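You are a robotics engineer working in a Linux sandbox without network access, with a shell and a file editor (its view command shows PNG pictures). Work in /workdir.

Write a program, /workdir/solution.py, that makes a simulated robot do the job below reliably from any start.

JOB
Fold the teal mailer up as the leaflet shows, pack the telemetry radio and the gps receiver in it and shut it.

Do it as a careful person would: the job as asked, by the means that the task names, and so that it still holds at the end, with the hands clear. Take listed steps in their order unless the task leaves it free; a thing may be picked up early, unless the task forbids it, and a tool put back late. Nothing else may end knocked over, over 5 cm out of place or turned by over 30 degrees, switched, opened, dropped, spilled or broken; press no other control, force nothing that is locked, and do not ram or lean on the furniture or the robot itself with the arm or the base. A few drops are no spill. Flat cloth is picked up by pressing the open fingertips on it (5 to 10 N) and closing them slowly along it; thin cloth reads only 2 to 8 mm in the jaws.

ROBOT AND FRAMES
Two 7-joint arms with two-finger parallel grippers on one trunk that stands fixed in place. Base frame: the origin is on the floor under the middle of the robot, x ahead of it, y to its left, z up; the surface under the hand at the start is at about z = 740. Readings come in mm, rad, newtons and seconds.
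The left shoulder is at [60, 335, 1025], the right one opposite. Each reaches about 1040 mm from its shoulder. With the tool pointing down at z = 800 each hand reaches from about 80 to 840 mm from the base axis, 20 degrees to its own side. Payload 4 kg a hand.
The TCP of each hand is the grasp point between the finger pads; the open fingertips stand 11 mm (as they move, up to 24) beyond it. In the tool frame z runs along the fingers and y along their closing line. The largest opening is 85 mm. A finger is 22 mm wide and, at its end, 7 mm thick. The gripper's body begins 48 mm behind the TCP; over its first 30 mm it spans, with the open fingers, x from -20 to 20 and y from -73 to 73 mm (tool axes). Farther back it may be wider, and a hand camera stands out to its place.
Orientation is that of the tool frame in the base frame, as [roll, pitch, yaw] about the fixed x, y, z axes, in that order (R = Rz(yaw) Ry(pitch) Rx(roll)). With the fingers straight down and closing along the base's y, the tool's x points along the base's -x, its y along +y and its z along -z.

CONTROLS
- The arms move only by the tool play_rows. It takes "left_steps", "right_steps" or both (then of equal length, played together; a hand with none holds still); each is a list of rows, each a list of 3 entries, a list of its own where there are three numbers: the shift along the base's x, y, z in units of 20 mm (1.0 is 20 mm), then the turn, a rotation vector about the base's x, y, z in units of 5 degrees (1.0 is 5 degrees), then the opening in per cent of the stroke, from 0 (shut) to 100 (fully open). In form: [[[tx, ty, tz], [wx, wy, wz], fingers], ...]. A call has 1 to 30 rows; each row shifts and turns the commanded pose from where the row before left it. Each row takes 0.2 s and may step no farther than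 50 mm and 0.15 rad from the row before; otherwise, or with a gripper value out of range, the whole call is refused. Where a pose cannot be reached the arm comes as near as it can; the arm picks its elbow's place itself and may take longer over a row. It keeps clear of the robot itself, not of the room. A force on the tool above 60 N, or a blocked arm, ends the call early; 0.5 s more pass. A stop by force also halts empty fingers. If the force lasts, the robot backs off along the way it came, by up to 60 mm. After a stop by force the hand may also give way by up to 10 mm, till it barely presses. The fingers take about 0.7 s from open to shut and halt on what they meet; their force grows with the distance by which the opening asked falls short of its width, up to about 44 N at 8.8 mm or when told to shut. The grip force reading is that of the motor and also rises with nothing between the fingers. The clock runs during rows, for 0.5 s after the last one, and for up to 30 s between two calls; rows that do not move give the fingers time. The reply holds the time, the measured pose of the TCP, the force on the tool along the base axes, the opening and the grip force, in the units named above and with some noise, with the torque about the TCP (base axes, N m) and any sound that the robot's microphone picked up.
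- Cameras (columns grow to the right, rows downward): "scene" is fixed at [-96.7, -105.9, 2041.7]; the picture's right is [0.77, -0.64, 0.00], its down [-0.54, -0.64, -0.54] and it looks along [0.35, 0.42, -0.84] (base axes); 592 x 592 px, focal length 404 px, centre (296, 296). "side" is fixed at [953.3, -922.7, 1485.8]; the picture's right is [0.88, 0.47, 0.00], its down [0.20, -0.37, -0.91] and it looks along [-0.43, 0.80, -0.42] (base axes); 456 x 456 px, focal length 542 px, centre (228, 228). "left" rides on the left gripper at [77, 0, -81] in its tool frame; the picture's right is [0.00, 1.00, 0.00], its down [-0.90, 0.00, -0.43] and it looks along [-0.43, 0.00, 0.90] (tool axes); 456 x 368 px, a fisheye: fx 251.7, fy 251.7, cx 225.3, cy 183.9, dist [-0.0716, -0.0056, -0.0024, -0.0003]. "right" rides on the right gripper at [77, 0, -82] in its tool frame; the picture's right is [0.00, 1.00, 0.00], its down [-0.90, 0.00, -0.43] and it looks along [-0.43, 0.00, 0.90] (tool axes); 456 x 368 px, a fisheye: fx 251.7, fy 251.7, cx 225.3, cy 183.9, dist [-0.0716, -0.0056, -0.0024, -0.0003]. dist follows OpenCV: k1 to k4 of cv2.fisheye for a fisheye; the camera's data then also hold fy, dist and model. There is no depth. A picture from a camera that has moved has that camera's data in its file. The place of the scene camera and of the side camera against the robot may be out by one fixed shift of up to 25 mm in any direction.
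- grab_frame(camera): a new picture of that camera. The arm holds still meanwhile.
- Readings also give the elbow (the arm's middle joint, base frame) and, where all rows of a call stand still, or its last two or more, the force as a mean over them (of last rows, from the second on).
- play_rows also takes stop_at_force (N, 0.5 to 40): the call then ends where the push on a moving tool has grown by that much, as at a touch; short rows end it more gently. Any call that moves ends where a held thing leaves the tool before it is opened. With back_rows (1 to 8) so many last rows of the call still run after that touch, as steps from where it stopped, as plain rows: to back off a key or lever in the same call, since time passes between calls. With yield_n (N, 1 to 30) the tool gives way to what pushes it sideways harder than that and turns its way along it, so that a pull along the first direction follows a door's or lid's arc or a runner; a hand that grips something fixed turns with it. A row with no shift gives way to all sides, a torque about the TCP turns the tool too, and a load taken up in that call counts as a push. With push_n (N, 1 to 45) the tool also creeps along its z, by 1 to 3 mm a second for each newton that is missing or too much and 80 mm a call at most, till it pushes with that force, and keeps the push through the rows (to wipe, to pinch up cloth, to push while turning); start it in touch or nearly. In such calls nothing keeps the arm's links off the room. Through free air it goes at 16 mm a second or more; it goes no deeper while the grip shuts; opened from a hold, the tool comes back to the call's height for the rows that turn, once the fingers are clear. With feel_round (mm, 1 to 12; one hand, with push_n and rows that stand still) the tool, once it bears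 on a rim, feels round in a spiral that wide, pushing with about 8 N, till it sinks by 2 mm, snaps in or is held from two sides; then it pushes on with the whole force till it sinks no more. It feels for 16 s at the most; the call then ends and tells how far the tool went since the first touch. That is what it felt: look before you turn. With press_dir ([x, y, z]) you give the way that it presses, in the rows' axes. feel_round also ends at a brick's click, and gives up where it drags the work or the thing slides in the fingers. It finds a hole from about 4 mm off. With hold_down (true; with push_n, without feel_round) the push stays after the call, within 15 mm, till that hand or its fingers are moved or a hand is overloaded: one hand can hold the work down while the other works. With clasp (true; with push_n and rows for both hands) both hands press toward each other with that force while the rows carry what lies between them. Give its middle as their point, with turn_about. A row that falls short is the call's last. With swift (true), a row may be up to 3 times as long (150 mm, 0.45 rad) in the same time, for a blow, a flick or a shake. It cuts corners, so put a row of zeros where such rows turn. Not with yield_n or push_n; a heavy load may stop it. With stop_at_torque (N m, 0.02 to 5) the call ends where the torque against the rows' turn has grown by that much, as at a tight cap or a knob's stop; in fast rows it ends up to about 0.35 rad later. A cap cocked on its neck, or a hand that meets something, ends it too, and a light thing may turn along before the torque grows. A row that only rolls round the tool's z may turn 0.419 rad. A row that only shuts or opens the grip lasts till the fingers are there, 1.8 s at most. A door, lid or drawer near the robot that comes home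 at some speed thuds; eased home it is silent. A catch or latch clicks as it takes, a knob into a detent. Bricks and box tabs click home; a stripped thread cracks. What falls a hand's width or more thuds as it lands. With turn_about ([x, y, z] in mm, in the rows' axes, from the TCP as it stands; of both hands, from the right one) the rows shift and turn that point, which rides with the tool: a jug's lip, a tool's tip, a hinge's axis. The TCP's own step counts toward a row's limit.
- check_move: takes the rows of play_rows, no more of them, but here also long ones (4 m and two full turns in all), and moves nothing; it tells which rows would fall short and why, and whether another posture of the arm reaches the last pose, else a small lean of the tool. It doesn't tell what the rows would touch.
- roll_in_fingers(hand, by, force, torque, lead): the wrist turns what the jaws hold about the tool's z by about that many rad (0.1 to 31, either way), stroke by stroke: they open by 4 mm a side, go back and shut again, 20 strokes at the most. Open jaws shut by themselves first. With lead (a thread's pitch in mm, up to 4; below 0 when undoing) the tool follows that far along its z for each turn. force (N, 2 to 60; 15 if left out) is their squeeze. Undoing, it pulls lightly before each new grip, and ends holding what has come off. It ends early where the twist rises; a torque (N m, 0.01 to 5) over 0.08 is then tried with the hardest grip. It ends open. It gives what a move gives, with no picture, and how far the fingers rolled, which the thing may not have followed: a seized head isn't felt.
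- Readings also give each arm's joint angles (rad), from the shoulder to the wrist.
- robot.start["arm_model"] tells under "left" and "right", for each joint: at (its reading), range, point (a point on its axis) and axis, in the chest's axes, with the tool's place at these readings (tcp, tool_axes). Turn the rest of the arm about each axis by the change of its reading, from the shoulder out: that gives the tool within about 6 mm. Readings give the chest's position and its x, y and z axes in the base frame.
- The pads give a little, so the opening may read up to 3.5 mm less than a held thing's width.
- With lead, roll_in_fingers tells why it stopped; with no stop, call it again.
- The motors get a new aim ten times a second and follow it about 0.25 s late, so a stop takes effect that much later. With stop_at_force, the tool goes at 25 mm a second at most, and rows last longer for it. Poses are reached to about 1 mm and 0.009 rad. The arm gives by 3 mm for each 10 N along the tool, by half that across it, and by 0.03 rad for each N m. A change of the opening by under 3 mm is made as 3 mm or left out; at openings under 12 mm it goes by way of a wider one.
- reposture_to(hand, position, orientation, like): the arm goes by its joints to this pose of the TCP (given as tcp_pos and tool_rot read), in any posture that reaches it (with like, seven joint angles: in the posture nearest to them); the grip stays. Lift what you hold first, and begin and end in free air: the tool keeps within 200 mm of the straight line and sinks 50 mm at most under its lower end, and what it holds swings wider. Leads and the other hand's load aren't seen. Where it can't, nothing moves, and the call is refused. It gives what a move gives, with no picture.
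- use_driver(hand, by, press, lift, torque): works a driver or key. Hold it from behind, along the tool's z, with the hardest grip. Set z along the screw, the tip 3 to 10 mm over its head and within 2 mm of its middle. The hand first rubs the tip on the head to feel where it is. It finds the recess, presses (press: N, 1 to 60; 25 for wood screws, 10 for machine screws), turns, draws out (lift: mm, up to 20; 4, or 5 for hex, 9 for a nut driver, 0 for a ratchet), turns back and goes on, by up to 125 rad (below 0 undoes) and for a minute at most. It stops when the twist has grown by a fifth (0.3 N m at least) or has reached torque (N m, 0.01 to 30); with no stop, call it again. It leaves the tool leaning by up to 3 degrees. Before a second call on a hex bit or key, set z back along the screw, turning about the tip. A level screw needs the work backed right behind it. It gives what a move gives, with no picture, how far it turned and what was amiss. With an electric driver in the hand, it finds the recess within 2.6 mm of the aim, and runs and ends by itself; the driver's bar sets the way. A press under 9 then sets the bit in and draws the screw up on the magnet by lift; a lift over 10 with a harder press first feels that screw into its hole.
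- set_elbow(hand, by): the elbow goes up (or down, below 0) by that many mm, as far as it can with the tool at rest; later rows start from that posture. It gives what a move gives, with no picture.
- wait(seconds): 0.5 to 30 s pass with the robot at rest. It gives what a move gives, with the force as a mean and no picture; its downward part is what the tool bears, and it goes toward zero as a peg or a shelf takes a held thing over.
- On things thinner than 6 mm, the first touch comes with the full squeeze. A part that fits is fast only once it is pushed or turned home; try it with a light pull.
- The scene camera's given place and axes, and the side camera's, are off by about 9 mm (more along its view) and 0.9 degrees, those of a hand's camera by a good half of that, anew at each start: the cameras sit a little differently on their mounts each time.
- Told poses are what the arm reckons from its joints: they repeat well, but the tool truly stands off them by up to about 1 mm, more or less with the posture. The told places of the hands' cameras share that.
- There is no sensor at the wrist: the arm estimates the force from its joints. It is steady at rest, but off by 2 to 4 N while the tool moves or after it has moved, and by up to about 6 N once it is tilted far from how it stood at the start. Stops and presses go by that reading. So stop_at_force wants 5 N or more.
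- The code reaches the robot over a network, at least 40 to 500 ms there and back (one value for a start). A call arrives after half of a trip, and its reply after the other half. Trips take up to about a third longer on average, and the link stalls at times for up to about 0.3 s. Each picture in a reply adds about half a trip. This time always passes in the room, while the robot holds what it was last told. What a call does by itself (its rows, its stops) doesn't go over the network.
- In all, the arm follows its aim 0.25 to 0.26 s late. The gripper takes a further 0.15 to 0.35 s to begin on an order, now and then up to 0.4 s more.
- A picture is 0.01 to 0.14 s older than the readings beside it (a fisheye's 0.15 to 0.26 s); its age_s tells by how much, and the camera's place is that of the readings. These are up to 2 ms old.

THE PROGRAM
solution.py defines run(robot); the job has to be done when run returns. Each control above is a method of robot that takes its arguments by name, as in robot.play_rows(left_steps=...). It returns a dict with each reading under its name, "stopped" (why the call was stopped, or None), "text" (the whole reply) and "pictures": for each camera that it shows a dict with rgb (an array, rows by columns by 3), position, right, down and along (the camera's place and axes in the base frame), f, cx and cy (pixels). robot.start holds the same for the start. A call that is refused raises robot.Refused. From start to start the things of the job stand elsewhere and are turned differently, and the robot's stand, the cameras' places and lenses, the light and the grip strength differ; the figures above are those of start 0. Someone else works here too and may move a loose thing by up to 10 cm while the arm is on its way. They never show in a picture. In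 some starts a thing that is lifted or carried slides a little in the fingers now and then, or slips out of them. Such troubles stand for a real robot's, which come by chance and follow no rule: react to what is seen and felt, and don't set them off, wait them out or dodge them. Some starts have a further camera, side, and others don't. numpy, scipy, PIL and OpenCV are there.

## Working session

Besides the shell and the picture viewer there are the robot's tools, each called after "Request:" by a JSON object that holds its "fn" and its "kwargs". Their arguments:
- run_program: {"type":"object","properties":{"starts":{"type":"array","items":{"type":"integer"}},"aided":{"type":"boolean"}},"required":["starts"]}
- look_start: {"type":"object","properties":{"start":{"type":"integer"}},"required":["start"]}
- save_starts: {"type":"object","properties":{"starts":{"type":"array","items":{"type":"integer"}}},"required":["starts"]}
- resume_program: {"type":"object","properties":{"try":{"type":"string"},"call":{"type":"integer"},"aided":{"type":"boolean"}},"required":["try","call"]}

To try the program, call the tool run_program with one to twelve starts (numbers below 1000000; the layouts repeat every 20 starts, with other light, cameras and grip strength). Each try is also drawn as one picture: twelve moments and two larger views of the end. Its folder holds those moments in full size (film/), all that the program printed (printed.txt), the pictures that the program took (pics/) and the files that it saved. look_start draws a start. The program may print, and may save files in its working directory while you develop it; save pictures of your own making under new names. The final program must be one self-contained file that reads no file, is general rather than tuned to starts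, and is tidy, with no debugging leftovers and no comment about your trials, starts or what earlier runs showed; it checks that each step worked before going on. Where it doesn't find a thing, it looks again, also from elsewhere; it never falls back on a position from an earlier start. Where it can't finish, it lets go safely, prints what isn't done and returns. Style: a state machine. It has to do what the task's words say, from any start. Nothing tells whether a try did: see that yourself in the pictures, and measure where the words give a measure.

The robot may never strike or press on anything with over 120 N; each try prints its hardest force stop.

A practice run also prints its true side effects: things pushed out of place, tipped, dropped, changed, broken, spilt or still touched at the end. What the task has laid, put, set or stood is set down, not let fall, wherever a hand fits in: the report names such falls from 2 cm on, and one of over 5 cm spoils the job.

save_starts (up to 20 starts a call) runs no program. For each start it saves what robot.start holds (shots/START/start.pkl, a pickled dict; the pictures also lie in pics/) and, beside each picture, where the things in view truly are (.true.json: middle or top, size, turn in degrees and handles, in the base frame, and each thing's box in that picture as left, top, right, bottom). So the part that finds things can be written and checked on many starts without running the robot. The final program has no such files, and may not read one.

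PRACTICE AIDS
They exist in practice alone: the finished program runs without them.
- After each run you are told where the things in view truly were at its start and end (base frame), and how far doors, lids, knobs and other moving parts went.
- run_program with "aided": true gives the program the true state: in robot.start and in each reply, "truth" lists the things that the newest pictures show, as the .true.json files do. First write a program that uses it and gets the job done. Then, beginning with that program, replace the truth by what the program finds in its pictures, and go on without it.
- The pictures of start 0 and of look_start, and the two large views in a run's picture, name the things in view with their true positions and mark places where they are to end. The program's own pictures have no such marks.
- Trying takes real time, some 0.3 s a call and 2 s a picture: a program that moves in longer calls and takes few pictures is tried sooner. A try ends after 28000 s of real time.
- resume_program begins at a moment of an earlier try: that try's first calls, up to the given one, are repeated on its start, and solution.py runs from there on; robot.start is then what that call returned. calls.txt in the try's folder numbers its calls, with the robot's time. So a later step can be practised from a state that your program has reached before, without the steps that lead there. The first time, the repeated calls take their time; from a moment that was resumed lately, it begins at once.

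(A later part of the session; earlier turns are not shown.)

```bash
cd /workdir; cat src/a_base.py src/b_model.py
```

```text
"""Fold the teal mailer, pack the telemetry radio and the gps receiver in it, and shut it.

Lengths are in mm and angles in degrees. The bench frame has its origin on the table's plane under
the robot, x to the right, y ahead and z up. The mailer's frame has its origin under the middle of
its floor and y toward the lid. Strokes are written for the right side and mirrored for the left.
"""
import re
from collections import Counter, namedtuple

import cv2
import numpy as np
from scipy import ndimage
from scipy.spatial.transform import Rotation

RIGHT, LEFT = 1, -1
HAND = {RIGHT: 'right', LEFT: 'left'}
UP = np.array([0.0, 0.0, 1.0])
BENCH_AXES = np.array([[0.0, 1.0, 0.0], [-1.0, 0.0, 0.0], [0.0, 0.0, 1.0]])
BENCH_ORIGIN = np.array([0.0, 0.0, 740.0])
STROKE = 85.0
FINGER_HALF_WIDTH, FINGER_THICKNESS = 11.0, 7.2


class Trouble(Exception):
    """A step did not go as it should; the state machine looks again and decides what to do."""


# ---------------------------------------------------------------- geometry

def vec(*parts):
    return np.array(parts, float)


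def unit(v):
    return np.asarray(v, float) / np.linalg.norm(v)


def sind(a):
    return np.sin(np.radians(a))


def cosd(a):
    return np.cos(np.radians(a))


def heading(v):
    return np.degrees(np.arctan2(v[1], v[0]))


def wrap(a):
    return (a + 180.0) % 360.0 - 180.0


def turn(axis, angle):
    x, y, z = unit(axis)
    cross = np.array([[0, -z, y], [z, 0, -x], [-y, x, 0]])
    return np.eye(3) + sind(angle) * cross + (1 - cosd(angle)) * cross @ cross


def stance(lean=0.0, toward=0.0, camera=-90.0):
    """Tool axes: fingers down and the camera at that heading, then the wrist leant toward a heading."""
    down = np.array([[cosd(camera), sind(camera), 0], [sind(camera), -cosd(camera), 0], [0, 0, -1]])
    return turn((-sind(toward), cosd(toward), 0), lean) @ down


def tip_reach(gap):
    """How far the fingertips stand beyond the TCP at this opening."""
    return np.sqrt(57.49 ** 2 - (gap / 2 - 5.7) ** 2) - 33.0


def tip_radius(axes, direction, gap=0.0):
    """How far the fingertips' corners stand out from their middle along a direction."""
    return (FINGER_HALF_WIDTH * abs(direction @ axes[:, 0])
            + (gap / 2 + FINGER_THICKNESS) * abs(direction @ axes[:, 1]))


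class Way(namedtuple('Way', 'tip axes gap')):
    """A pose of a hand: the point between its fingertips, its axes and its opening."""

    def __new__(cls, tip, axes, gap=0.0):
        return super().__new__(cls, np.asarray(tip, float), axes, float(gap))

    def by(self, x=0.0, y=0.0, z=0.0, gap=None):
        return Way(self.tip + (x, y, z), self.axes, self.gap if gap is None else gap)

    def on(self, side):
        flip = vec(side, 1, 1)
        return Way(self.tip * flip, flip[:, None] * self.axes * vec(1, side, 1), self.gap)

    def placed(self, pose):
        spin = turn(UP, pose[2])
        return Way(spin @ self.tip + (pose[0], pose[1], 0), spin @ self.axes, self.gap)

    @property
    def tcp(self):
        return self.tip - self.axes[:, 2] * tip_reach(self.gap)


def placed(points, pose):
    """Points of a frame with this pose (x, y, heading), in the frame around it."""
    points = np.asarray(points, float)
    n = points.shape[-1]
    return points @ turn(UP, pose[2])[:n, :n].T + vec(pose[0], pose[1], 0)[:n]


def inverse(pose):
    return vec(*placed(-np.asarray(pose[:2], float), (0, 0, -pose[2])), -pose[2])


# ---------------------------------------------------------------- the arms

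class Arms:
    """Turns hand poses in the bench frame into rows, and keeps track of what was last asked."""

    def __init__(self, robot):
        self.robot = robot
        self.state = robot.start
        self.heard = ''
        self.aim = {}
        for side in HAND:
            self.aim[side] = self.measured(side)

    def measured(self, side):
        name = HAND[side]
        axes = BENCH_AXES.T @ Rotation.from_euler('xyz', self.state[name + '_tool_rot']).as_matrix()
        tcp = (self.state[name + '_tcp_pos'] - BENCH_ORIGIN) @ BENCH_AXES
        gap = float(np.clip(self.width(side), 0, STROKE))
        return Way(tcp + axes[:, 2] * tip_reach(gap), axes, gap)

    def width(self, side):
        return self.state[HAND[side] + '_width']

    def force(self, side):
        return np.asarray(self.state[HAND[side] + '_contact_force']) @ BENCH_AXES

    def settle(self, side):
        """Take the measured pose for the commanded one: right in free air and after a stop."""
        now, gap = self.measured(side), self.aim[side].gap
        self.aim[side] = Way(now.tcp + now.axes[:, 2] * tip_reach(gap), now.axes, gap)

    def wait(self, seconds):
        self.note(self.robot.wait(seconds=seconds))

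    def note(self, reply):
        self.state = reply
        self.heard += ' '.join(re.findall(r'heard: (.*)', reply['text'])) + ' '

    @staticmethod
    def rows(start, path, step):
        """For each row: its entries, the pose that it ends in and the number of its waypoint."""
        out = []
        for number, way in enumerate(path):
            shift = way.tcp - start.tcp
            twist = Rotation.from_matrix(way.axes @ start.axes.T).as_rotvec()
            count = int(max(1, np.ceil(np.linalg.norm(shift) / step), np.ceil(np.linalg.norm(twist) / 0.13)))
            marks = np.round(np.outer(np.arange(count + 1) / count, shift), 1)
            for k in range(1, count + 1):
                axes = Rotation.from_rotvec(twist * k / count).as_matrix() @ start.axes
                end = Way(start.tcp + marks[k] + axes[:, 2] * tip_reach(way.gap), axes, way.gap)
                row = [(BENCH_AXES @ (marks[k] - marks[k - 1]) / 20).tolist(),
                       (BENCH_AXES @ np.degrees(twist) / count / 5).tolist(),
                       float(np.clip(100 * way.gap / STROKE, 0, 100))]
                out.append((row, end, number))
            start = out[-1][1]
        return out

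    def play(self, paths, step=40.0, free=False, carrying=False, touch=None):
        """Move one hand or both through waypoints. Returns False where a touch or a loss ended it."""
        paths = {side: list(path) for side, path in paths.items()}
        options = {'stop_at_force': touch} if touch else {}
        for _ in range(40):
            plans = {side: self.rows(self.aim[side], path, step) for side, path in paths.items()}
            longest = max(len(plan) for plan in plans.values())
            count = min(longest, 30)
            for plan in plans.values():
                row, end, number = plan[-1]
                plan += [([[0, 0, 0], [0, 0, 0], row[2]], end, number)] * (longest - len(plan))
            steps = {HAND[side] + '_steps': [p[0] for p in plan[:count]] for side, plan in plans.items()}
            self.note(self.robot.play_rows(**steps, **options))
            text, stopped = self.state['text'], self.state['stopped']
            broke_off = re.search(r'stopped in row (\d+)', text)
            done = int(broke_off.group(1)) - 1 if stopped and broke_off else count
            for side, plan in plans.items():
                self.aim[side] = plan[min(done, count - 1)][1]
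                paths[side] = paths[side][plan[min(done, longest - 1)][2]:]
                if stopped or 'out of reach' in text:
                    self.settle(side)
            if 'held thing left' in text:
                if carrying:
                    return False
            elif stopped and touch:
                return False
            elif stopped or 'out of reach' in text:
                raise Trouble(str(stopped or 'a pose is out of reach'))
            elif count == longest:
                for side in paths if free else ():
                    self.settle(side)
                return True
        raise Trouble('a move does not come to its end')

    def reposture(self, side, way, joints):
        """Go by the joints into the posture nearest to the given one."""
        turned = Rotation.from_matrix(BENCH_AXES @ way.axes).as_euler('xyz')
        self.note(self.robot.reposture_to(hand=HAND[side], position=(BENCH_AXES @ way.tcp + BENCH_ORIGIN).tolist(),
                                          orientation=turned.tolist(), like=list(joints)))
        self.settle(side)

    def joints(self, side):
        return np.asarray(self.state[HAND[side] + '_joint angles'])

    def picture(self, side):
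        return self.robot.grab_frame(camera=HAND[side])['pictures'][HAND[side]]


def eye(target, axes, distance, gap=STROKE):
    """The hand's pose from which its camera sees a point well clear of the fingers."""
    return Way(target + axes @ (vec(-77, 0, 81 + tip_reach(gap)) - distance * unit((-0.2, 0, 1))), axes, gap)
from a_base import *
# ---------------------------------------------------------------- the mailer's shape

CARD = 2.7
Panel = namedtuple('Panel', 'parent hinge axis outline')


def cut_blank():
    """The panels as they lie flat, each with the crease that joins it to its parent."""
    def whole(*half):
        return np.array(list(half) + [(-x, y) for x, y in reversed(half)], float)

    panels = {
        'floor': Panel(None, None, None, whole((88.3, -54), (88.3, 54))),
        'front': Panel('floor', (0, -54), (-1, 0, 0),
                       whole((4.5, -102.5), (10, -108), (10.5, -112.5), (85, -112.5), (85, -54))),
        'back': Panel('floor', (0, 54), (1, 0, 0), whole((85, 54), (85, 113))),
        'lid': Panel('back', (0, 113), (1, 0, 0), whole((77, 113), (77, 217.5))),
        'tuck': Panel('lid', (0, 217.5), (1, 0, 0), whole((72, 217.5), (72, 252), (67, 264), (54, 270))),
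    }
    for side in HAND:
        for name, parent, outline in (
                ('front ear', 'front', [(85, -110.3), (110, -109), (134.2, -95), (134.2, -58), (85, -57)]),
                ('back ear', 'back', [(85, 57), (134.2, 58), (134.2, 95), (110, 109), (85, 110.3)]),
                ('outer', 'floor', [(88.3, -55), (147.3, -55), (147.3, 55), (88.3, 55)]),
                ('top', ('outer', side), [(147.3, -52), (154.2, -52), (154.2, 52), (147.3, 52)]),
                ('inner', ('top', side), [(154.2, -50), (211, -47), (211, 47), (154.2, 50)]),
                ('wing', 'lid', [(77, 115.3), (94, 121.5), (109, 133), (120, 147.5), (127, 163), (127, 193.5), (77, 211)])):
            outline = np.array(outline, float) * (side, 1)
            panels[name, side] = Panel(parent, (outline[0, 0], 0), (0, -side, 0), outline)
    return panels


PANELS = cut_blank()


def fold(angles):
    """For each panel, the turn and the shift that take it from the flat blank to its folded place."""
    frames = {'floor': (np.eye(3), np.zeros(3))}
    for name, panel in PANELS.items():
        if panel.parent:
            axes, origin = frames[panel.parent]
            spin, hinge = turn(panel.axis, angles.get(name, 0.0)), vec(*panel.hinge, CARD / 2)
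            frames[name] = axes @ spin, origin + axes @ (hinge - spin @ hinge)
    return frames


def underside(angles, name, x, y):
    """A point of the face that lay on the table, and that face's outward normal."""
    axes, origin = fold(angles)[name]
    return axes @ vec(x, y, 0) + origin, -axes[:, 2]


def rim_samples(outline, spacing=5.0):
    """Points round a panel on both of its faces, each with a second one a little farther along."""
    pairs = []
    for a, b in zip(outline, np.roll(outline, -1, axis=0)):
        count = int(np.ceil(np.linalg.norm(b - a) / spacing))
        for point in a + np.outer((np.arange(count) + 0.5) / count, b - a):
            pairs += [[(*point, z), (*(point + unit(b - a)), z)] for z in (0, CARD)]
    return np.array(pairs)


def face_samples(outline, spacing=24.0):
    grid, contour = spacing * (np.arange(-12, 12) + 0.5), outline.astype(np.float32)
    points = [(x, y, CARD / 2) for x in grid for y in grid if cv2.pointPolygonTest(contour, (x, y), False) > 0]
    return np.reshape(points, (-1, 3))


def hull_samples(outline, spacing=10.0):
    points = [a + (b - a) * k for a, b in zip(outline, np.roll(outline, -1, axis=0))
              for k in np.linspace(0, 1, int(np.ceil(np.linalg.norm(b - a) / spacing)), endpoint=False)]
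    return np.array([[(*p, z) for p in points] for z in (0, CARD)])


RIMS = {name: rim_samples(panel.outline) for name, panel in PANELS.items()}
FACES = {name: face_samples(panel.outline) for name, panel in PANELS.items()}
HULLS = {name: hull_samples(panel.outline) for name, panel in PANELS.items()}


class Shape(namedtuple('Shape', 'pose angles')):
    """The mailer as it stands: its pose on the bench and the angles of its creases."""

    def points(self, samples):
        frames = fold(self.angles)
        return [placed(samples[name] @ axes.T + origin, self.pose) for name, (axes, origin) in frames.items()]

    def bent(self, angles):
        return Shape(self.pose, {**self.angles, **angles})

    def angle(self, name):
        return self.angles.get(name, 0.0)
```

```bash
cd /workdir; cat src/c_sight.py src/d_bench.py
```

```text
from b_model import *
# ---------------------------------------------------------------- pictures

class View:
    """A picture from a hand's camera. The mount is that camera's shared, self-calibrated correction."""

    def __init__(self, picture, side, mount):
        self.side, self.mount = side, mount
        axes = np.column_stack([picture['right'], picture['down'], picture['along']])
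        self.axes = Rotation.from_matrix(BENCH_AXES.T @ axes).as_matrix()
        self.place = (np.asarray(picture['position']) - BENCH_ORIGIN) @ BENCH_AXES
        self.focal = vec(picture['f'], picture.get('fy', picture['f']))
        self.centre = vec(picture['cx'], picture['cy'])
        self.lens = np.append(picture['dist'][::-1], 1.0)
        self.rgb = picture['rgb'].astype(np.float32)
        red, green, blue = cv2.split(cv2.GaussianBlur(self.rgb, (0, 0), 0.8))
        high, low = np.maximum.reduce([red, green, blue]), np.minimum.reduce([red, green, blue])
        self.teal = (np.minimum(green, blue) - red > 0.24 * (high + 20)) & (blue < 1.35 * green)
        self.orange = (red - blue > 0.3 * (high + 20)) & (np.abs(green - blue - 0.44 * (red - blue)) < 0.28 * (red - blue))
        pale = (high - low < 0.26 * high) & (low > 90)
        self.level = float(np.percentile(low[pale], 85)) if pale.sum() > 2000 else 200.0
        self.bare = pale & (low > 0.58 * self.level)
        self.dark = ~self.teal & (high < 0.55 * self.level)
        self.evidence = self.teal.astype(np.float32) - self.bare

    def project(self, points, mount=None):
        mount = self.mount if mount is None else mount
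        local = ((points - self.place) @ self.axes - mount[:3]) @ Rotation.from_rotvec(mount[3:], degrees=True).as_matrix()
        radius = np.hypot(local[..., 0], local[..., 1]) + 1e-9
        angle = np.minimum(np.arctan2(radius, local[..., 2]), 1.45)
        return self.centre + self.focal * local[..., :2] * (angle * np.polyval(self.lens, angle ** 2) / radius)[..., None]

    def sees(self, pixels):
        size = vec(self.rgb.shape[1], self.rgb.shape[0])
        inside = ((pixels > 3) & (pixels < size - 4)).all(axis=-1)
        return inside & (np.linalg.norm((pixels - self.centre) / self.focal, axis=-1) < 0.86)

    def read(self, image, pixels):
        values = ndimage.map_coordinates(np.asarray(image, np.float32), [pixels[..., 1], pixels[..., 0]], order=1)
        return values * self.sees(pixels)

    def silhouette(self, shape, scale=1):
        mask = np.zeros((self.rgb.shape[0] * scale, self.rgb.shape[1] * scale), np.uint8)
        for hull in shape.points(HULLS):
            under, over = np.round(((self.project(hull) + 0.5) * scale - 0.5) * 16).astype(np.int32)
            for face in (under, over):
                cv2.fillPoly(mask, [face], 1, shift=4)
            for quad in np.stack([under, over, np.roll(over, 1, 0), np.roll(under, 1, 0)], axis=1):
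                cv2.fillConvexPoly(mask, quad, 1, shift=4)
        return mask

    def agreement(self, shape):
        """Teal pixels less bare ones under the shape's silhouette."""
        return float(self.evidence[self.silhouette(shape) > 0].sum())

    def match_outline(self, shape, reach):
        """Pair the points of the shape's silhouette with the nearest edges between card and table."""
        pairs = self.project(np.concatenate(shape.points(RIMS)))
        pixels, along = pairs[:, 0], pairs[:, 1] - pairs[:, 0]
        normals = along[:, ::-1] * (1, -1) / (np.linalg.norm(along, axis=1, keepdims=True) + 1e-9)
        mask = self.silhouette(shape, 3)

        def covered(offset):
            spot = np.round((pixels + normals * offset + 0.5) * 3 - 0.5).astype(int)
            return mask[np.clip(spot[:, 1], 0, mask.shape[0] - 1), np.clip(spot[:, 0], 0, mask.shape[1] - 1)] > 0

        normals[covered(1.5)] *= -1
        outer = ~covered(0.6) & ~covered(2) & ~covered(4) & covered(-1.5) & covered(-3.5)
        index = np.flatnonzero(outer & self.sees(pixels) & (np.linalg.norm(along, axis=1) > 0.2))
        pixels, normals = pixels[index], normals[index]
        offsets = np.arange(-reach - 2.5, reach + 2.6, 0.5)
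        profile = self.read(self.rgb[..., 0], pixels[:, None] + normals[:, None] * offsets[:, None])
        slope = np.maximum(np.gradient(profile, axis=1), 0)
        peak = 5 + np.argmax((slope * np.exp(-0.5 * (offsets / reach) ** 2))[:, 5:-5], axis=1)
        window = peak[:, None] + np.arange(-4, 5)
        weights = np.take_along_axis(slope, window, axis=1)
        found = pixels + normals * ((weights * offsets[window]).sum(axis=1) / (weights.sum(axis=1) + 1e-6))[:, None]
        good = ((weights.sum(axis=1) > 0.2 * self.level) & (self.read(self.bare, found + 3 * normals) > 0.5)
                & (np.maximum(*(self.read(self.teal, found - k * normals) for k in (2.5, 5))) > 0.5))
        return index[good], normals[good], found[good]


Fit = namedtuple('Fit', 'shape edges share')


def refine(views, shape, creases=(), calibrate=False, reaches=(9, 5, 3, 2)):
    """Fit the pose, some creases and, on demand, the cameras' mounts to the outlines in the views."""
    mounts = {view.side: view.mount for view in views} if calibrate else {}
    first = np.concatenate([shape.pose, [shape.angle(name) for name in creases], [0.0], *mounts.values()])
    prior = first * (np.arange(len(first)) < 3 + len(creases))
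    spread = np.concatenate([(30, 30, 15), [6.0] * len(creases), [0.3], (3, 3, 3, 0.4, 0.4, 0.4) * len(mounts)])

    def shape_of(x):
        return Shape(x[:3], {**shape.angles, **dict(zip(creases, x[3:]))})

    def mounts_of(x):
        return dict(zip(mounts, x[4 + len(creases):].reshape(-1, 6)))

    def misses(x):
        points = np.concatenate(shape_of(x).points(RIMS))[:, 0]
        return np.concatenate([((view.project(points[index], mounts_of(x).get(view.side)) - found) * normals).sum(axis=1)
                               for view, (index, normals, found) in zip(views, matches)]) + x[3 + len(creases)]

    x = first.copy()
    for reach in reaches:
        matches = [view.match_outline(shape_of(x), reach) for view in views]
        miss = misses(x)
        slopes = np.column_stack([(misses(x + step) - miss) / 0.01 for step in 0.01 * np.eye(len(x))])
        change = np.zeros(len(x))
        for width in (reach, reach / 2, reach / 4, reach / 4):
            weighted = slopes.T / (1 + ((miss + slopes @ change) / width) ** 2) ** 2
            change = -np.linalg.solve(weighted @ slopes + np.diag(spread ** -2.0),
                                      weighted @ miss + (x - prior) / spread ** 2)
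        x += change
        for side, mount in mounts_of(x).items():
            mounts[side][:] = mount
    shape = shape_of(x)
    matches = [view.match_outline(shape, 8) for view in views]
    close = np.abs(misses(x)) < 1.5
    return Fit(shape, int(close.sum()), float(close.sum() / max(len(close), 1)))


def search(views, shape, reach, swing):
    """Find the shape within some reach and swing of its pose, by how much of it falls on teal."""
    points = np.concatenate(Shape((0, 0, 0), shape.angles).points(FACES))
    images = [cv2.GaussianBlur(view.evidence, (0, 0), 2) for view in views]

    def best(pose, reach, swing, step, twist):
        grid = np.arange(-reach, reach + 0.1, step)
        shifts = np.stack(np.meshgrid(pose[0] + grid, pose[1] + grid, 0), axis=-1).reshape(-1, 1, 3)
        for angle in pose[2] + np.arange(-swing, swing + 0.1, twist):
            cloud = placed(points, (0, 0, angle)) + shifts
            scores = sum(view.read(image, view.project(cloud)).sum(axis=1) for view, image in zip(views, images))
            yield scores.max(), (*shifts[scores.argmax(), 0, :2], wrap(angle))

    starts = []
    for _, pose in sorted(best(shape.pose, reach, swing, 20, 10), reverse=True):
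        if len(starts) < 4 and all(abs(wrap(pose[2] - other[2])) > 25 for other in starts):
            starts.append(pose)
    fits = [refine(views, Shape(vec(*max(best(pose, 20, 9, 5, 3))[1]), shape.angles)) for pose in starts]
    return max(fits, key=lambda fit: sum(view.agreement(fit.shape) for view in views))


def scan(views, shape, name):
    """The angle of one crease that agrees best with the views; where they cannot tell, the expected one."""
    def merit(angle):
        return sum(view.agreement(shape.bent({name: angle})) for view in views) - 0.5 * abs(angle - shape.angle(name))

    rough = max(np.append(np.arange(0, 121, 8.0), shape.angle(name)), key=merit)
    return shape.bent({name: max(rough + np.arange(-6, 7, 2.0), key=merit)})


def measure(views, shape, doubtful):
    """The mailer's shape, from about where it should be and with some creases in doubt."""
    for reach in (0, 140):
        fit = search(views, shape, reach, 40) if reach else refine(views, shape, reaches=(14, 9, 5))
        seen = fit.shape
        for name in doubtful:
            seen = scan(views, seen, name)
        fit = refine(views, seen, [name for name, angle in seen.angles.items() if angle > 2], reaches=(6, 4, 3, 2))
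        if fit.edges > 60 and fit.share > 0.7:
            return fit.shape
    raise Trouble('the mailer is not seen where and as it should be')
from c_sight import *
# ---------------------------------------------------------------- the bench and the loose things

CELL = 5.0
GRID = np.stack(np.meshgrid(np.arange(-650, 651, CELL), np.arange(100, 1001, CELL)), axis=-1)


def lifted(points, z):
    return np.concatenate([points, np.full(points.shape[:-1] + (1,), float(z))], axis=-1)


def on_grid(field, points):
    cells = (np.asarray(points, float)[..., :2] - GRID[0, 0]) / CELL
    values = ndimage.map_coordinates(field.astype(np.float32), cells.reshape(-1, 2).T[::-1], order=1)
    return values.reshape(cells.shape[:-1])


def footprint(shape):
    mask = np.zeros(GRID.shape[:2], np.uint8)
    for hull in shape.points(HULLS):
        cv2.fillPoly(mask, [np.round((hull[0, :, :2] - GRID[0, 0]) / CELL).astype(np.int32)], 1)
    return mask > 0


def distance_to(mask):
    return ndimage.distance_transform_edt(~mask) * CELL


def parts_of(mask, least):
    labels, count = ndimage.label(mask)
    return [labels == k for k in np.flatnonzero(np.bincount(labels.ravel()) >= least) if k > 0]


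def convex(mask):
    hull = cv2.convexHull(np.argwhere(mask)[:, ::-1].astype(np.int32))
    return cv2.fillConvexPoly(np.zeros(mask.shape, np.uint8), hull, 1) > 0


def vote(views, feature, points, shown=lambda view: np.ones(view.teal.shape)):
    """The share of the views that show a feature at each point."""
    yes = seen = 0
    for view in views:
        pixels = view.project(points)
        visible = view.read(shown(view), pixels)
        yes, seen = yes + visible * view.read(feature(view), pixels), seen + visible
    return yes / np.maximum(seen, min(len(views), 2.5))


def unhidden(view):
    return ~ndimage.binary_dilation(view.rgb.max(axis=2) < 0.3 * view.level, iterations=5)


def plain(view):
    return view.bare & (ndimage.gaussian_gradient_magnitude(np.log(view.rgb.min(axis=2) + 20), 1.0) < 0.018)


def blackish(view):
    return np.clip((0.85 - view.rgb.max(axis=2) / view.level) / 0.3, 0, 1) * ~(view.teal | view.orange)


class Bench:
    """For each spot, how far it lies within the table's edges, and how far from what must not be touched."""

    def __init__(self, views, shape):
        self.blank, ground = distance_to(footprint(shape)), lifted(GRID, 0)
        self.plain = vote(views, plain, ground, unhidden) > 0.55
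        self.printed = (vote(views, lambda view: view.teal, ground, unhidden) > 0.4) & (self.blank > 20)
        table = convex(self.stretch(self.plain))
        self.inland = distance_to(~table) - distance_to(table)
        self.mark_clutter([])

    def stretch(self, mask):
        """The wide parts of a mask that adjoin the blank."""
        cores = [part for part in parts_of(distance_to(~mask) > 22, 60) if self.blank[part].min() < 45]
        if not cores:
            raise Trouble('no bare table is seen round the mailer')
        return distance_to(np.logical_or.reduce(cores)) <= 27

    def mark_clutter(self, items):
        free = self.plain | (self.blank <= 12) | (self.inland <= 12)
        for item in items:
            free |= item.distance(GRID) < 20
        clutter = parts_of((self.inland > 12) & ~self.stretch(free) | self.printed, 60)
        self.clear = distance_to(np.logical_or.reduce(clutter)) if clutter else np.full(free.shape, 999.0)


Kind = namedtuple('Kind', 'name width back front')
RADIO = Kind('telemetry radio', 32.0, 29.5, 65.5)
GPS = Kind('gps receiver', 52.0, 26.0, 26.0)
ITEM_HEIGHT = 16.0


class Item(namedtuple('Item', 'kind pose')):
    """A thing to pack. Its pose is the middle of its body and the heading of its antenna, if it has one."""

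    def distance(self, points):
        local = placed(points, inverse(self.pose))
        radius = self.kind.width / 2
        along = local[..., 0] - np.clip(local[..., 0], radius - self.kind.back, self.kind.front - radius)
        return np.hypot(along, local[..., 1]) - radius


def spot_receiver(views, grid, cell, allowed):
    """The receiver is a dark disc with something else round it."""
    steps = cell * np.arange(-round(36 / cell), round(36 / cell) + 1)
    radius = np.hypot(*np.meshgrid(steps, steps))
    disc, ring = (radius < 26) * (radius + 10), (radius > 27) * (radius < 35.0)
    scores = []
    for view in views:
        pixels = view.project(grid)
        image = view.read(blackish(view), pixels)
        scores.append(cv2.filter2D(image, -1, disc / disc.sum())
                      - cv2.filter2D(np.where(view.sees(pixels), image, 1), -1, ring / ring.sum()))
    score = np.sort(scores, axis=0)[-3:].mean(axis=0) * allowed
    if score.max() < 0.42:
        return None
    return vec(*grid[np.unravel_index(score.argmax(), score.shape)][:2], 0)


def spot_radio(views, grid, cell, allowed):
    """The radio is an orange oblong with a black antenna at one end."""
    mask = ndimage.binary_closing((vote(views, lambda view: view.orange, grid) > 0.5) & allowed, iterations=2)
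    candidates = []
    for part in parts_of(ndimage.binary_fill_holes(mask), 1000 / cell ** 2):
        points = grid[part][:, :2]
        spread, axes = np.linalg.eigh(np.cov(points.T))
        wrong = np.abs(np.log(np.sqrt(12 * spread) / (RADIO.width + 2, 2 * RADIO.back + 2))).sum()
        candidates.append((wrong, *points.mean(axis=0), heading(axes[:, 1])))
    if not candidates or min(candidates)[0] > 0.6:
        return None
    pose = vec(*min(candidates)[1:])
    ends = placed([[(way * k, 0, grid[0, 0, 2]) for k in range(36, 62, 2)] for way in (1, -1)], pose)
    ahead, behind = vote(views, blackish, ends).sum(axis=1)
    return vec(*pose[:2], wrap(pose[2] + 180 * (behind > ahead)))


def spot(views, kind, centre, reach, bench, rest=0.0):
    """Find an item within some reach of a point, lying at some height over the table."""
    cell = max(1.0, reach / 200)
    steps = np.arange(-reach, reach, cell)
    grid = lifted(np.stack(np.meshgrid(centre[0] + steps, centre[1] + steps), axis=-1), rest + ITEM_HEIGHT / 2)
    pose = (spot_radio if kind is RADIO else spot_receiver)(views, grid, cell, on_grid(bench.inland, grid) > 0)
    return None if pose is None else Item(kind, pose)


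# ---------------------------------------------------------------- where to work

SHOULDER, WRIST_BEHIND_TIP = vec(335, 60, 285), 333.0
BLANK = Shape(vec(0, 0, 0), {})
BLANK_MIDDLE, BLANK_RADIUS = vec(0, 50), 233.0


def strain(way, side):
    """By how much a pose has the wrist too far from the shoulder or too near to it."""
    span = np.linalg.norm(way.tip - way.axes[:, 2] * WRIST_BEHIND_TIP - SHOULDER * (side, 1, 1))
    return max(span - 708, 290 - span, 0)


def shortfall(field, points, margin):
    return float(np.maximum(margin - on_grid(field, points), 0).max())


def outline(shape):
    return np.concatenate([hull[0, ::2, :2] for hull in shape.points(HULLS)])


def poses_between(start, end):
    """The blank's poses on its way, turning about its middle."""
    a, b, angle = placed(BLANK_MIDDLE, start), placed(BLANK_MIDDLE, end), wrap(end[2] - start[2])
    count = int(max(np.linalg.norm(b - a) / 10, abs(angle) / 3)) + 2
    return [about(a + k * (b - a), start[2] + k * angle) for k in np.linspace(0, 1, count)]


def about(middle, angle):
    return vec(*(middle - placed(BLANK_MIDDLE, (0, 0, angle))), wrap(angle))


def lid_station(bench):
    """Where the blank lies, and which hand works, while the lid is raised from beyond its far edge."""
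    rim = np.concatenate([outline(BLANK), [(x, 305) for x in range(-80, 81, 40)]])

    def cost(choice):
        side, pose = choice
        ways = {side: Way((-45, 290, 0), stance()), -side: Way((141, -23, 0), stance(45, 0, 180))}
        faults = (shortfall(bench.clear, placed(rim, pose), 12)
                  + shortfall(bench.inland, placed([(-side * 141, -45), (side * 88, -30)], pose), 10)
                  + sum(strain(way.on(hand).placed(pose), hand) for hand, way in ways.items()))
        return 5 * faults + 0.15 * abs(pose[0]) + 0.2 * abs(pose[1] - 400) + 2 * abs(pose[2])

    return min(((side, vec(x, y, -side * angle)) for side in HAND for x in range(-180, 181, 20)
                for y in range(320, 481, 10) for angle in (-6, 0, 6, 12, 18)), key=cost)


def wall_station(bench):
    """Where the mailer stands while its walls are folded, with table under the fingertips round it."""
    def cost(pose):
        faults = (shortfall(bench.clear, placed([(x, y) for x in (-250, 0, 250) for y in (0, 150)], pose), 25)
                  + shortfall(bench.inland, placed([(-240, 0), (240, 0), (-50, -128), (50, -128)], pose), 8))
        return 5 * faults + 0.15 * abs(pose[0]) + 0.5 * abs(pose[1] - 495) + 2 * abs(pose[2])

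    return min((vec(x, y, angle) for x in range(-120, 121, 10) for y in range(465, 536, 10)
                for angle in range(-12, 13, 4)), key=cost)


def route(bench, shape, goal):
    """Poses to slide the mailer through: straight there, or by way of a spot with room to turn."""
    def room(start, end):
        return min(on_grid(bench.clear, outline(Shape(pose, shape.angles))).min() for pose in poses_between(start, end))

    if abs(wrap(goal[2] - shape.pose[2])) < 15 or room(shape.pose, goal) >= min(20, room(shape.pose, shape.pose)):
        return [goal]
    middle = (placed(BLANK_MIDDLE, shape.pose) + placed(BLANK_MIDDLE, goal)) / 2
    faults = np.maximum(BLANK_RADIUS + 25 - bench.clear, 0) + np.maximum(150 - bench.inland, 0)
    hub = GRID.reshape(-1, 2)[np.argmin(5 * faults + np.linalg.norm(GRID - middle, axis=-1))]
    return [about(hub, shape.pose[2]), about(hub, goal[2]), goal]


def elbow_room(shape, legs, stations):
    """For each spot, the room left by the mailer's way and by the fingers round it at its stations."""
    poses = [pose for start, end in zip([shape.pose] + legs, legs) for pose in poses_between(start, end)]
    swept = np.logical_or.reduce([footprint(Shape(pose, shape.angles)) for pose in poses + [shape.pose]])
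    worked = np.logical_or.reduce([footprint(Shape(pose, shape.angles)) for pose in stations])
    return np.minimum(distance_to(swept) - 20, distance_to(worked) - 45)
```

```bash
cd /workdir; cat src/e_strokes.py
```

```text
from d_bench import *
# ---------------------------------------------------------------- strokes, in the mailer's frame

Move = namedtuple('Move', 'ways step pause')
POST = eye(vec(0, 10, 20), stance(42, 0, 180), 385)
WALL_X, WALL_TOP = 84.5, 61.7


def move(*ways, step=40.0, pause=0.0):
    return Move(list(ways), step, pause)


def standing(x, y, axes, gap=0.0, height=CARD):
    """The pose in which the fingertips' lowest corner rests on a surface."""
    return Way((x, y, height + tip_radius(axes, UP, gap)), axes, gap)


def touching(angles, name, x, y, axes, clear=0.0):
    """The pose in which the shut fingertips touch a panel's underside."""
    point, normal = underside(angles, name, x, y)
    return Way(point + normal * (tip_radius(axes, normal) + clear), axes)


def hooking(angles, name, x, y, axes, gap, clear=0.0):
    """The pose in which the finger nearer to the front wall touches a panel's underside."""
    point, normal = underside(angles, name, x, y)
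    back = axes[:, 1] * np.sign(axes[1, 1])
    stand_off = FINGER_HALF_WIDTH * abs(normal @ axes[:, 0]) + FINGER_THICKNESS / 2 * abs(normal @ back) + clear
    return Way(point + normal * stand_off + back * (gap + FINGER_THICKNESS) / 2, axes, gap)


def pry(hinge, out, length, axes, gap, bite, top):
    """Bear on the cut edge of a flat panel and rise, so that friction lifts it and its crease takes a set."""
    hinge, out = vec(*hinge, -0.5), vec(*out, 0)

    def edge(angle):
        reach = FINGER_HALF_WIDTH + (length - bite) * cosd(angle)
        return Way(hinge + out * reach + UP * (length - bite / 2) * sind(angle), axes, gap)

    start, away = Way(hinge + out * (length + 17), axes, gap), edge(top).by(*30 * out)
    return [move(start.by(z=90)), move(start.by(z=15), start), move(edge(0), edge(0), step=8),
            move(*map(edge, np.linspace(0, top, 8)[1:]), step=15), move(away.by(z=5), away.by(z=70))]


def lift_tuck():
    return [move(Way((150, 200, 150), stance(), 70))] + pry((0, 217.5), (0, 1), 52.5, stance(), 70, 12, 45) + [
        move(Way((200, 200, 150), stance(), 70))]


def lift_side():
    return pry((151, 0), (1, 0), 60, stance(camera=180), 0, 11, 50)


def fold_back(dwell):
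    """Swing the lid up by its raised edge, slide down its back and overbend the back wall."""
    axes, x = stance(), -45

    def edge(angle):
        height = CARD / 2 + 213.6 * sind(angle + 4.3) - 16 - angle / 10
        return Way((x, 54 + 207.6 * cosd(angle + 4.3) + FINGER_HALF_WIDTH, max(1, height)), axes)

    def face(angle, radius):
        return touching({'back': angle}, 'back', x, 54 + radius, axes)

    over = (90, 190), (100, 188), (110, 185), (120, 160), (126, 110), (130, 70), (135, 46)
    back = (130, 60), (122, 110), (115, 160), (103, 185), (90, 190), (72, 190)
    return [move(Way((150, 200, 150), axes), Way((x, 290, 80), axes)), move(Way((x, 287, 1), axes)),
            move(*map(edge, (0, 3, 6, 10, 15, 20)), step=10), move(*map(edge, (28, 36, 44, 52, 60, 70, 80)), step=16),
            move(*(face(*at) for at in over), step=25), move(face(150, 46), step=5, pause=dwell),
            move(*(face(*at) for at in back), step=25),
            move(Way((x, 130, 250), axes), Way((220, 60, 250), axes))]


def fold_front(dwell):
    axes, x = stance(12, -90), 35
    low = tip_radius(axes, UP) + 1

    def edge(angle):
        return Way((x, -62.1 - 54.5 * cosd(angle), max(low, 58.5 * sind(angle) - 12.65)), axes)

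    def face(angle):
        return touching({'front': angle}, 'front', x, -100, axes)

    return pry((14, -54), (0, -1), 58.5, stance(), 70, 14, 42) + [
        move(Way((x, -140, 60), axes), Way((x, -128, low), axes)),
        move(*map(edge, (14, 25, 40, 55, 70)), *map(face, (85, 100, 115, 130)), step=10),
        move(face(150), step=5, pause=dwell), move(*map(face, (130, 110, 90, 70)), step=15),
        move(Way((x + 60, -110, 120), stance()))]


def fold_ear(angles, end, dwell):
    """Swing the ear of the front or the back wall in, and overbend it."""
    name = end + ' ear', RIGHT

    def face(angle, clear=0.0):
        if end == 'front':
            return touching({**angles, name: angle}, name, 117, -76, stance(8), clear)
        return touching({**angles, name: angle}, name, 117, 72, stance(max(38, 48 - angle / 8), 10 - angle / 3), clear)

    start, last = face(0, 10), face(60)
    come = [start.by(20, -10, 80)] if end == 'front' else [start.by(120, -40, 110), start.by(60, 10, 50)]
    leave = Way(last.tip + (30, -10, 80), stance()) if end == 'front' else Way(last.tip + (60, -20, 70), stance(20))
    return [move(*come), move(start),
            move(*map(face, (0, 20, 40, 60, 80, 100, 120, 140, 155, 168)), step=10, pause=dwell),
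            move(*map(face, (150, 125, 100, 75, 60)), step=15), move(leave)]


def right_back(angles, top):
    """Push the back wall upright again, by the top of the lid."""
    def face(angle, clear=0.0):
        return touching({'back': angle, 'tuck': 15}, 'tuck', 45, 234, stance(), clear)

    start, last = face(min(angles['back'] - 6, 70), 10), face(76)
    return [move(Way((200, 0, 200), stance()), Way((190, 150, 240), stance()), start.by(0, 10, 70)), move(start),
            move(face(80), face(90), face(top + 6), step=12, pause=3), move(last, step=25),
            move(last.by(z=80), Way((190, 80, 230), stance()), Way((200, -40, 170), stance()))]


def right_front(angles, top):
    def face(angle, clear=0.0):
        return touching({'front': angle}, 'front', 55, -96, stance(8), clear)

    start, last = face(min(angles['front'] - 6, 70), 8), face(74)
    return [move(start.by(20, 0, 80)), move(start), move(face(80), face(top), step=8, pause=3),
            move(last, last.by(20, 0, 80), step=20)]


def rolled(outer, curl):
    """The three creases of a side wall, as the top and the inner wall share a curl between them."""
    top = min(curl / 5, 12) + max(0, curl - 140) * 1.95
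    return {('outer', RIGHT): outer, ('top', RIGHT): top, ('inner', RIGHT): curl - top}


def roll_side():
    """Raise the side wall by its edge, back it with the outer finger and curl it over with the inner one."""
    def across(lean):
        return vec(cosd(lean), 0, -sind(lean))

    def edge(outer, bite=5):
        axes = stance(25)
        point, normal = underside(rolled(outer, 20), ('inner', RIGHT), 211 - bite, 0)
        tip = point + axes[:, 2] * 14 + across(25) * 8
        return Way((tip[0], 0, max(tip[2], tip_radius(axes, UP) + 1)), axes)

    def inner_finger(outer, curl, lean, radius):
        point, normal = underside(rolled(outer, curl), ('inner', RIGHT), 154.2 + radius, 0)
        return point + normal * FINGER_THICKNESS / 2 * abs(normal @ across(lean))

    def pushing(outer, curl, lean, gap, radius):
        tip = inner_finger(outer, curl, lean, radius) + across(lean) * (gap + FINGER_THICKNESS) / 2
        return Way(tip, stance(lean), gap)

    def pinching(curl, height, radius=43):
        lean = 30.0
        for _ in range(4):
            inner, outer = inner_finger(90, curl, lean, radius), vec(89.7 + 3.6 * cosd(lean), 0, height)
            lean = np.degrees(np.arctan2(inner[2] - outer[2], outer[0] - inner[0]))
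        return Way((inner + outer) / 2, stance(lean), np.linalg.norm(outer - inner) - FINGER_THICKNESS)

    start = edge(0, -12)
    rising = ((52, 30, 28, 0, 38), (62, 36, 28, 20, 36), (68, 40, 28, 45, 36), (72, 42, 28, 72, 36),
              (76, 45, 42, 72, 38), (82, 50, 54, 72, 40))
    curling = (75, 31), (90, 33), (105, 33), (120, 31), (135, 29), (148, 27, 41), (160, 25, 40), (170, 23, 39)
    return [move(start.by(10, 0, 120)), move(start.by(5, 0, 20), start),
            move(*map(edge, (0, 5, 10, 20, 30, 40)), step=10),
            move(*(pushing(*at) for at in rising), pinching(60, 28), step=6),
            move(*(pinching(*at) for at in curling), step=5)]


def seat_side(depth):
    """Squeeze the doubled wall, then press its top with the palm till the tabs click into their slots."""
    shut, over = Way((WALL_X, 0, 22), stance(10, -90)), Way((WALL_X, 25, 31), stance(43, -90), 16)
    down = over.by(z=-depth)
    return [move(*[shut] * 5), move(*[shut.by(gap=16)] * 2), move(over),
            move(over.by(z=-17), down, down, step=3), move(*[down.by(gap=0)] * 3), move(*[down] * 3),
            move(over.by(z=-5), over.by(z=-5, gap=30), Way((WALL_X, 5, 95), stance(20, -90), 30), step=20)]


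def pinch_wall():
    over = Way((WALL_X, -5, 32), stance(12, -90), 30)
    return [move(over.by(0, -10, 68)), move(over, over.by(gap=0), over.by(z=-3, gap=0), step=25)]


WING_AXES = stance(72, 0, 180)


def wing_hook(angles, angle, clear=0.0):
    return hooking({'back': angles['back'], ('wing', RIGHT): angle}, ('wing', RIGHT), 110, 158, WING_AXES, 62, clear)


def fold_wing(angles, dwell):
    """Swing the wing forward and pinch it flat against the lid."""
    start, pinch = wing_hook(angles, -35, 6), Way((47, 53, 106), WING_AXES)
    return [move(start.by(70, 5, 20)), move(start),
            move(*(wing_hook(angles, angle) for angle in range(0, 141, 20)), step=10),
            move(*[pinch.by(2, -3, gap=24)] * 2, *[pinch] * 3, step=10, pause=dwell)]


def leave_wing(angles):
    return [move(Way((49, 49, 106), WING_AXES, 30), *(wing_hook(angles, angle) for angle in (140, 115, 90, 70)), step=15),
            move(Way((200, 50, 150), WING_AXES, 62))]


TUCK_AXES = stance(12, 0, 180)


def tuck_hook(angles, angle, x, gap=60, clear=0.0):
    return hooking({'back': angles['back'], 'tuck': angle}, 'tuck', x, 254, TUCK_AXES, gap, clear)


def fold_tuck(angles, dwell):
    start, last = tuck_hook(angles, 0, 28, clear=8), tuck_hook(angles, 40, 28)
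    return [move(Way((180, 0, 200), stance(20, 0, -135), 60), Way((130, 100, 260), TUCK_AXES, 60), start.by(z=45)),
            move(start), move(*(tuck_hook(angles, a, 28) for a in (20, 40, 60, 80, 100, 112)), step=10, pause=dwell),
            move(*(tuck_hook(angles, a, 28) for a in (90, 65, 40)), last.by(z=40), step=15),
            move(Way((190, -20, 240), stance(20, 0, -150), 60))]


def lid_axes(lean):
    return turn((1, 0, 0), lean) @ TUCK_AXES


def lower_lid(angles):
    """Hold the tuck flap bent under the lid between the fingers, and lead it in behind the front wall."""
    def wedge(lid, tuck, lean):
        axes, bent = lid_axes(lean), {'back': angles['back'], 'lid': lid, 'tuck': tuck}
        back = axes[:, 1] * np.sign(axes[1, 1])
        flap = underside(bent, 'tuck', 30, 255.5)[0]
        point, normal = underside(bent, 'lid', 30, 150)
        gap = (point - flap) @ normal / (back @ normal)
        return Way(flap + back * gap / 2, axes, gap)

    start = tuck_hook(angles, 40, 30)
    arc = ((12, 121, -6), (20, 121, -2), (30, 121, 4), (40, 121, 10), (50, 121, 16), (56, 121, 19), (61, 121, 22),
           (66, 118, 23))
    return [move(Way((170, 50, 230), stance(35, 0, 180), 60), start.by(z=30)), move(start),
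            move(*(tuck_hook(angles, a, 30, 60 - (a - 55) / 3) for a in (55, 70, 85, 100)),
                 wedge(3, 112, -5), wedge(6, 120, -8), *(wedge(*at) for at in arc), step=8)]


def press_lid(angles):
    def top(lid, lean, along):
        axes = lid_axes(lean)
        point = underside({'back': angles['back'], 'lid': lid}, 'lid', 30, 113 + along)[0]
        return Way(point - axes[:, 1] * np.sign(axes[1, 1]) * 22, axes, 44)

    last = top(93, 12, 76)
    return [move(*[top(69, 20, 72)] * 2, step=8), move(*(top(lid, 12, 76) for lid in (75, 81, 87, 93)), step=6, pause=4),
            move(last.by(z=80))]
```

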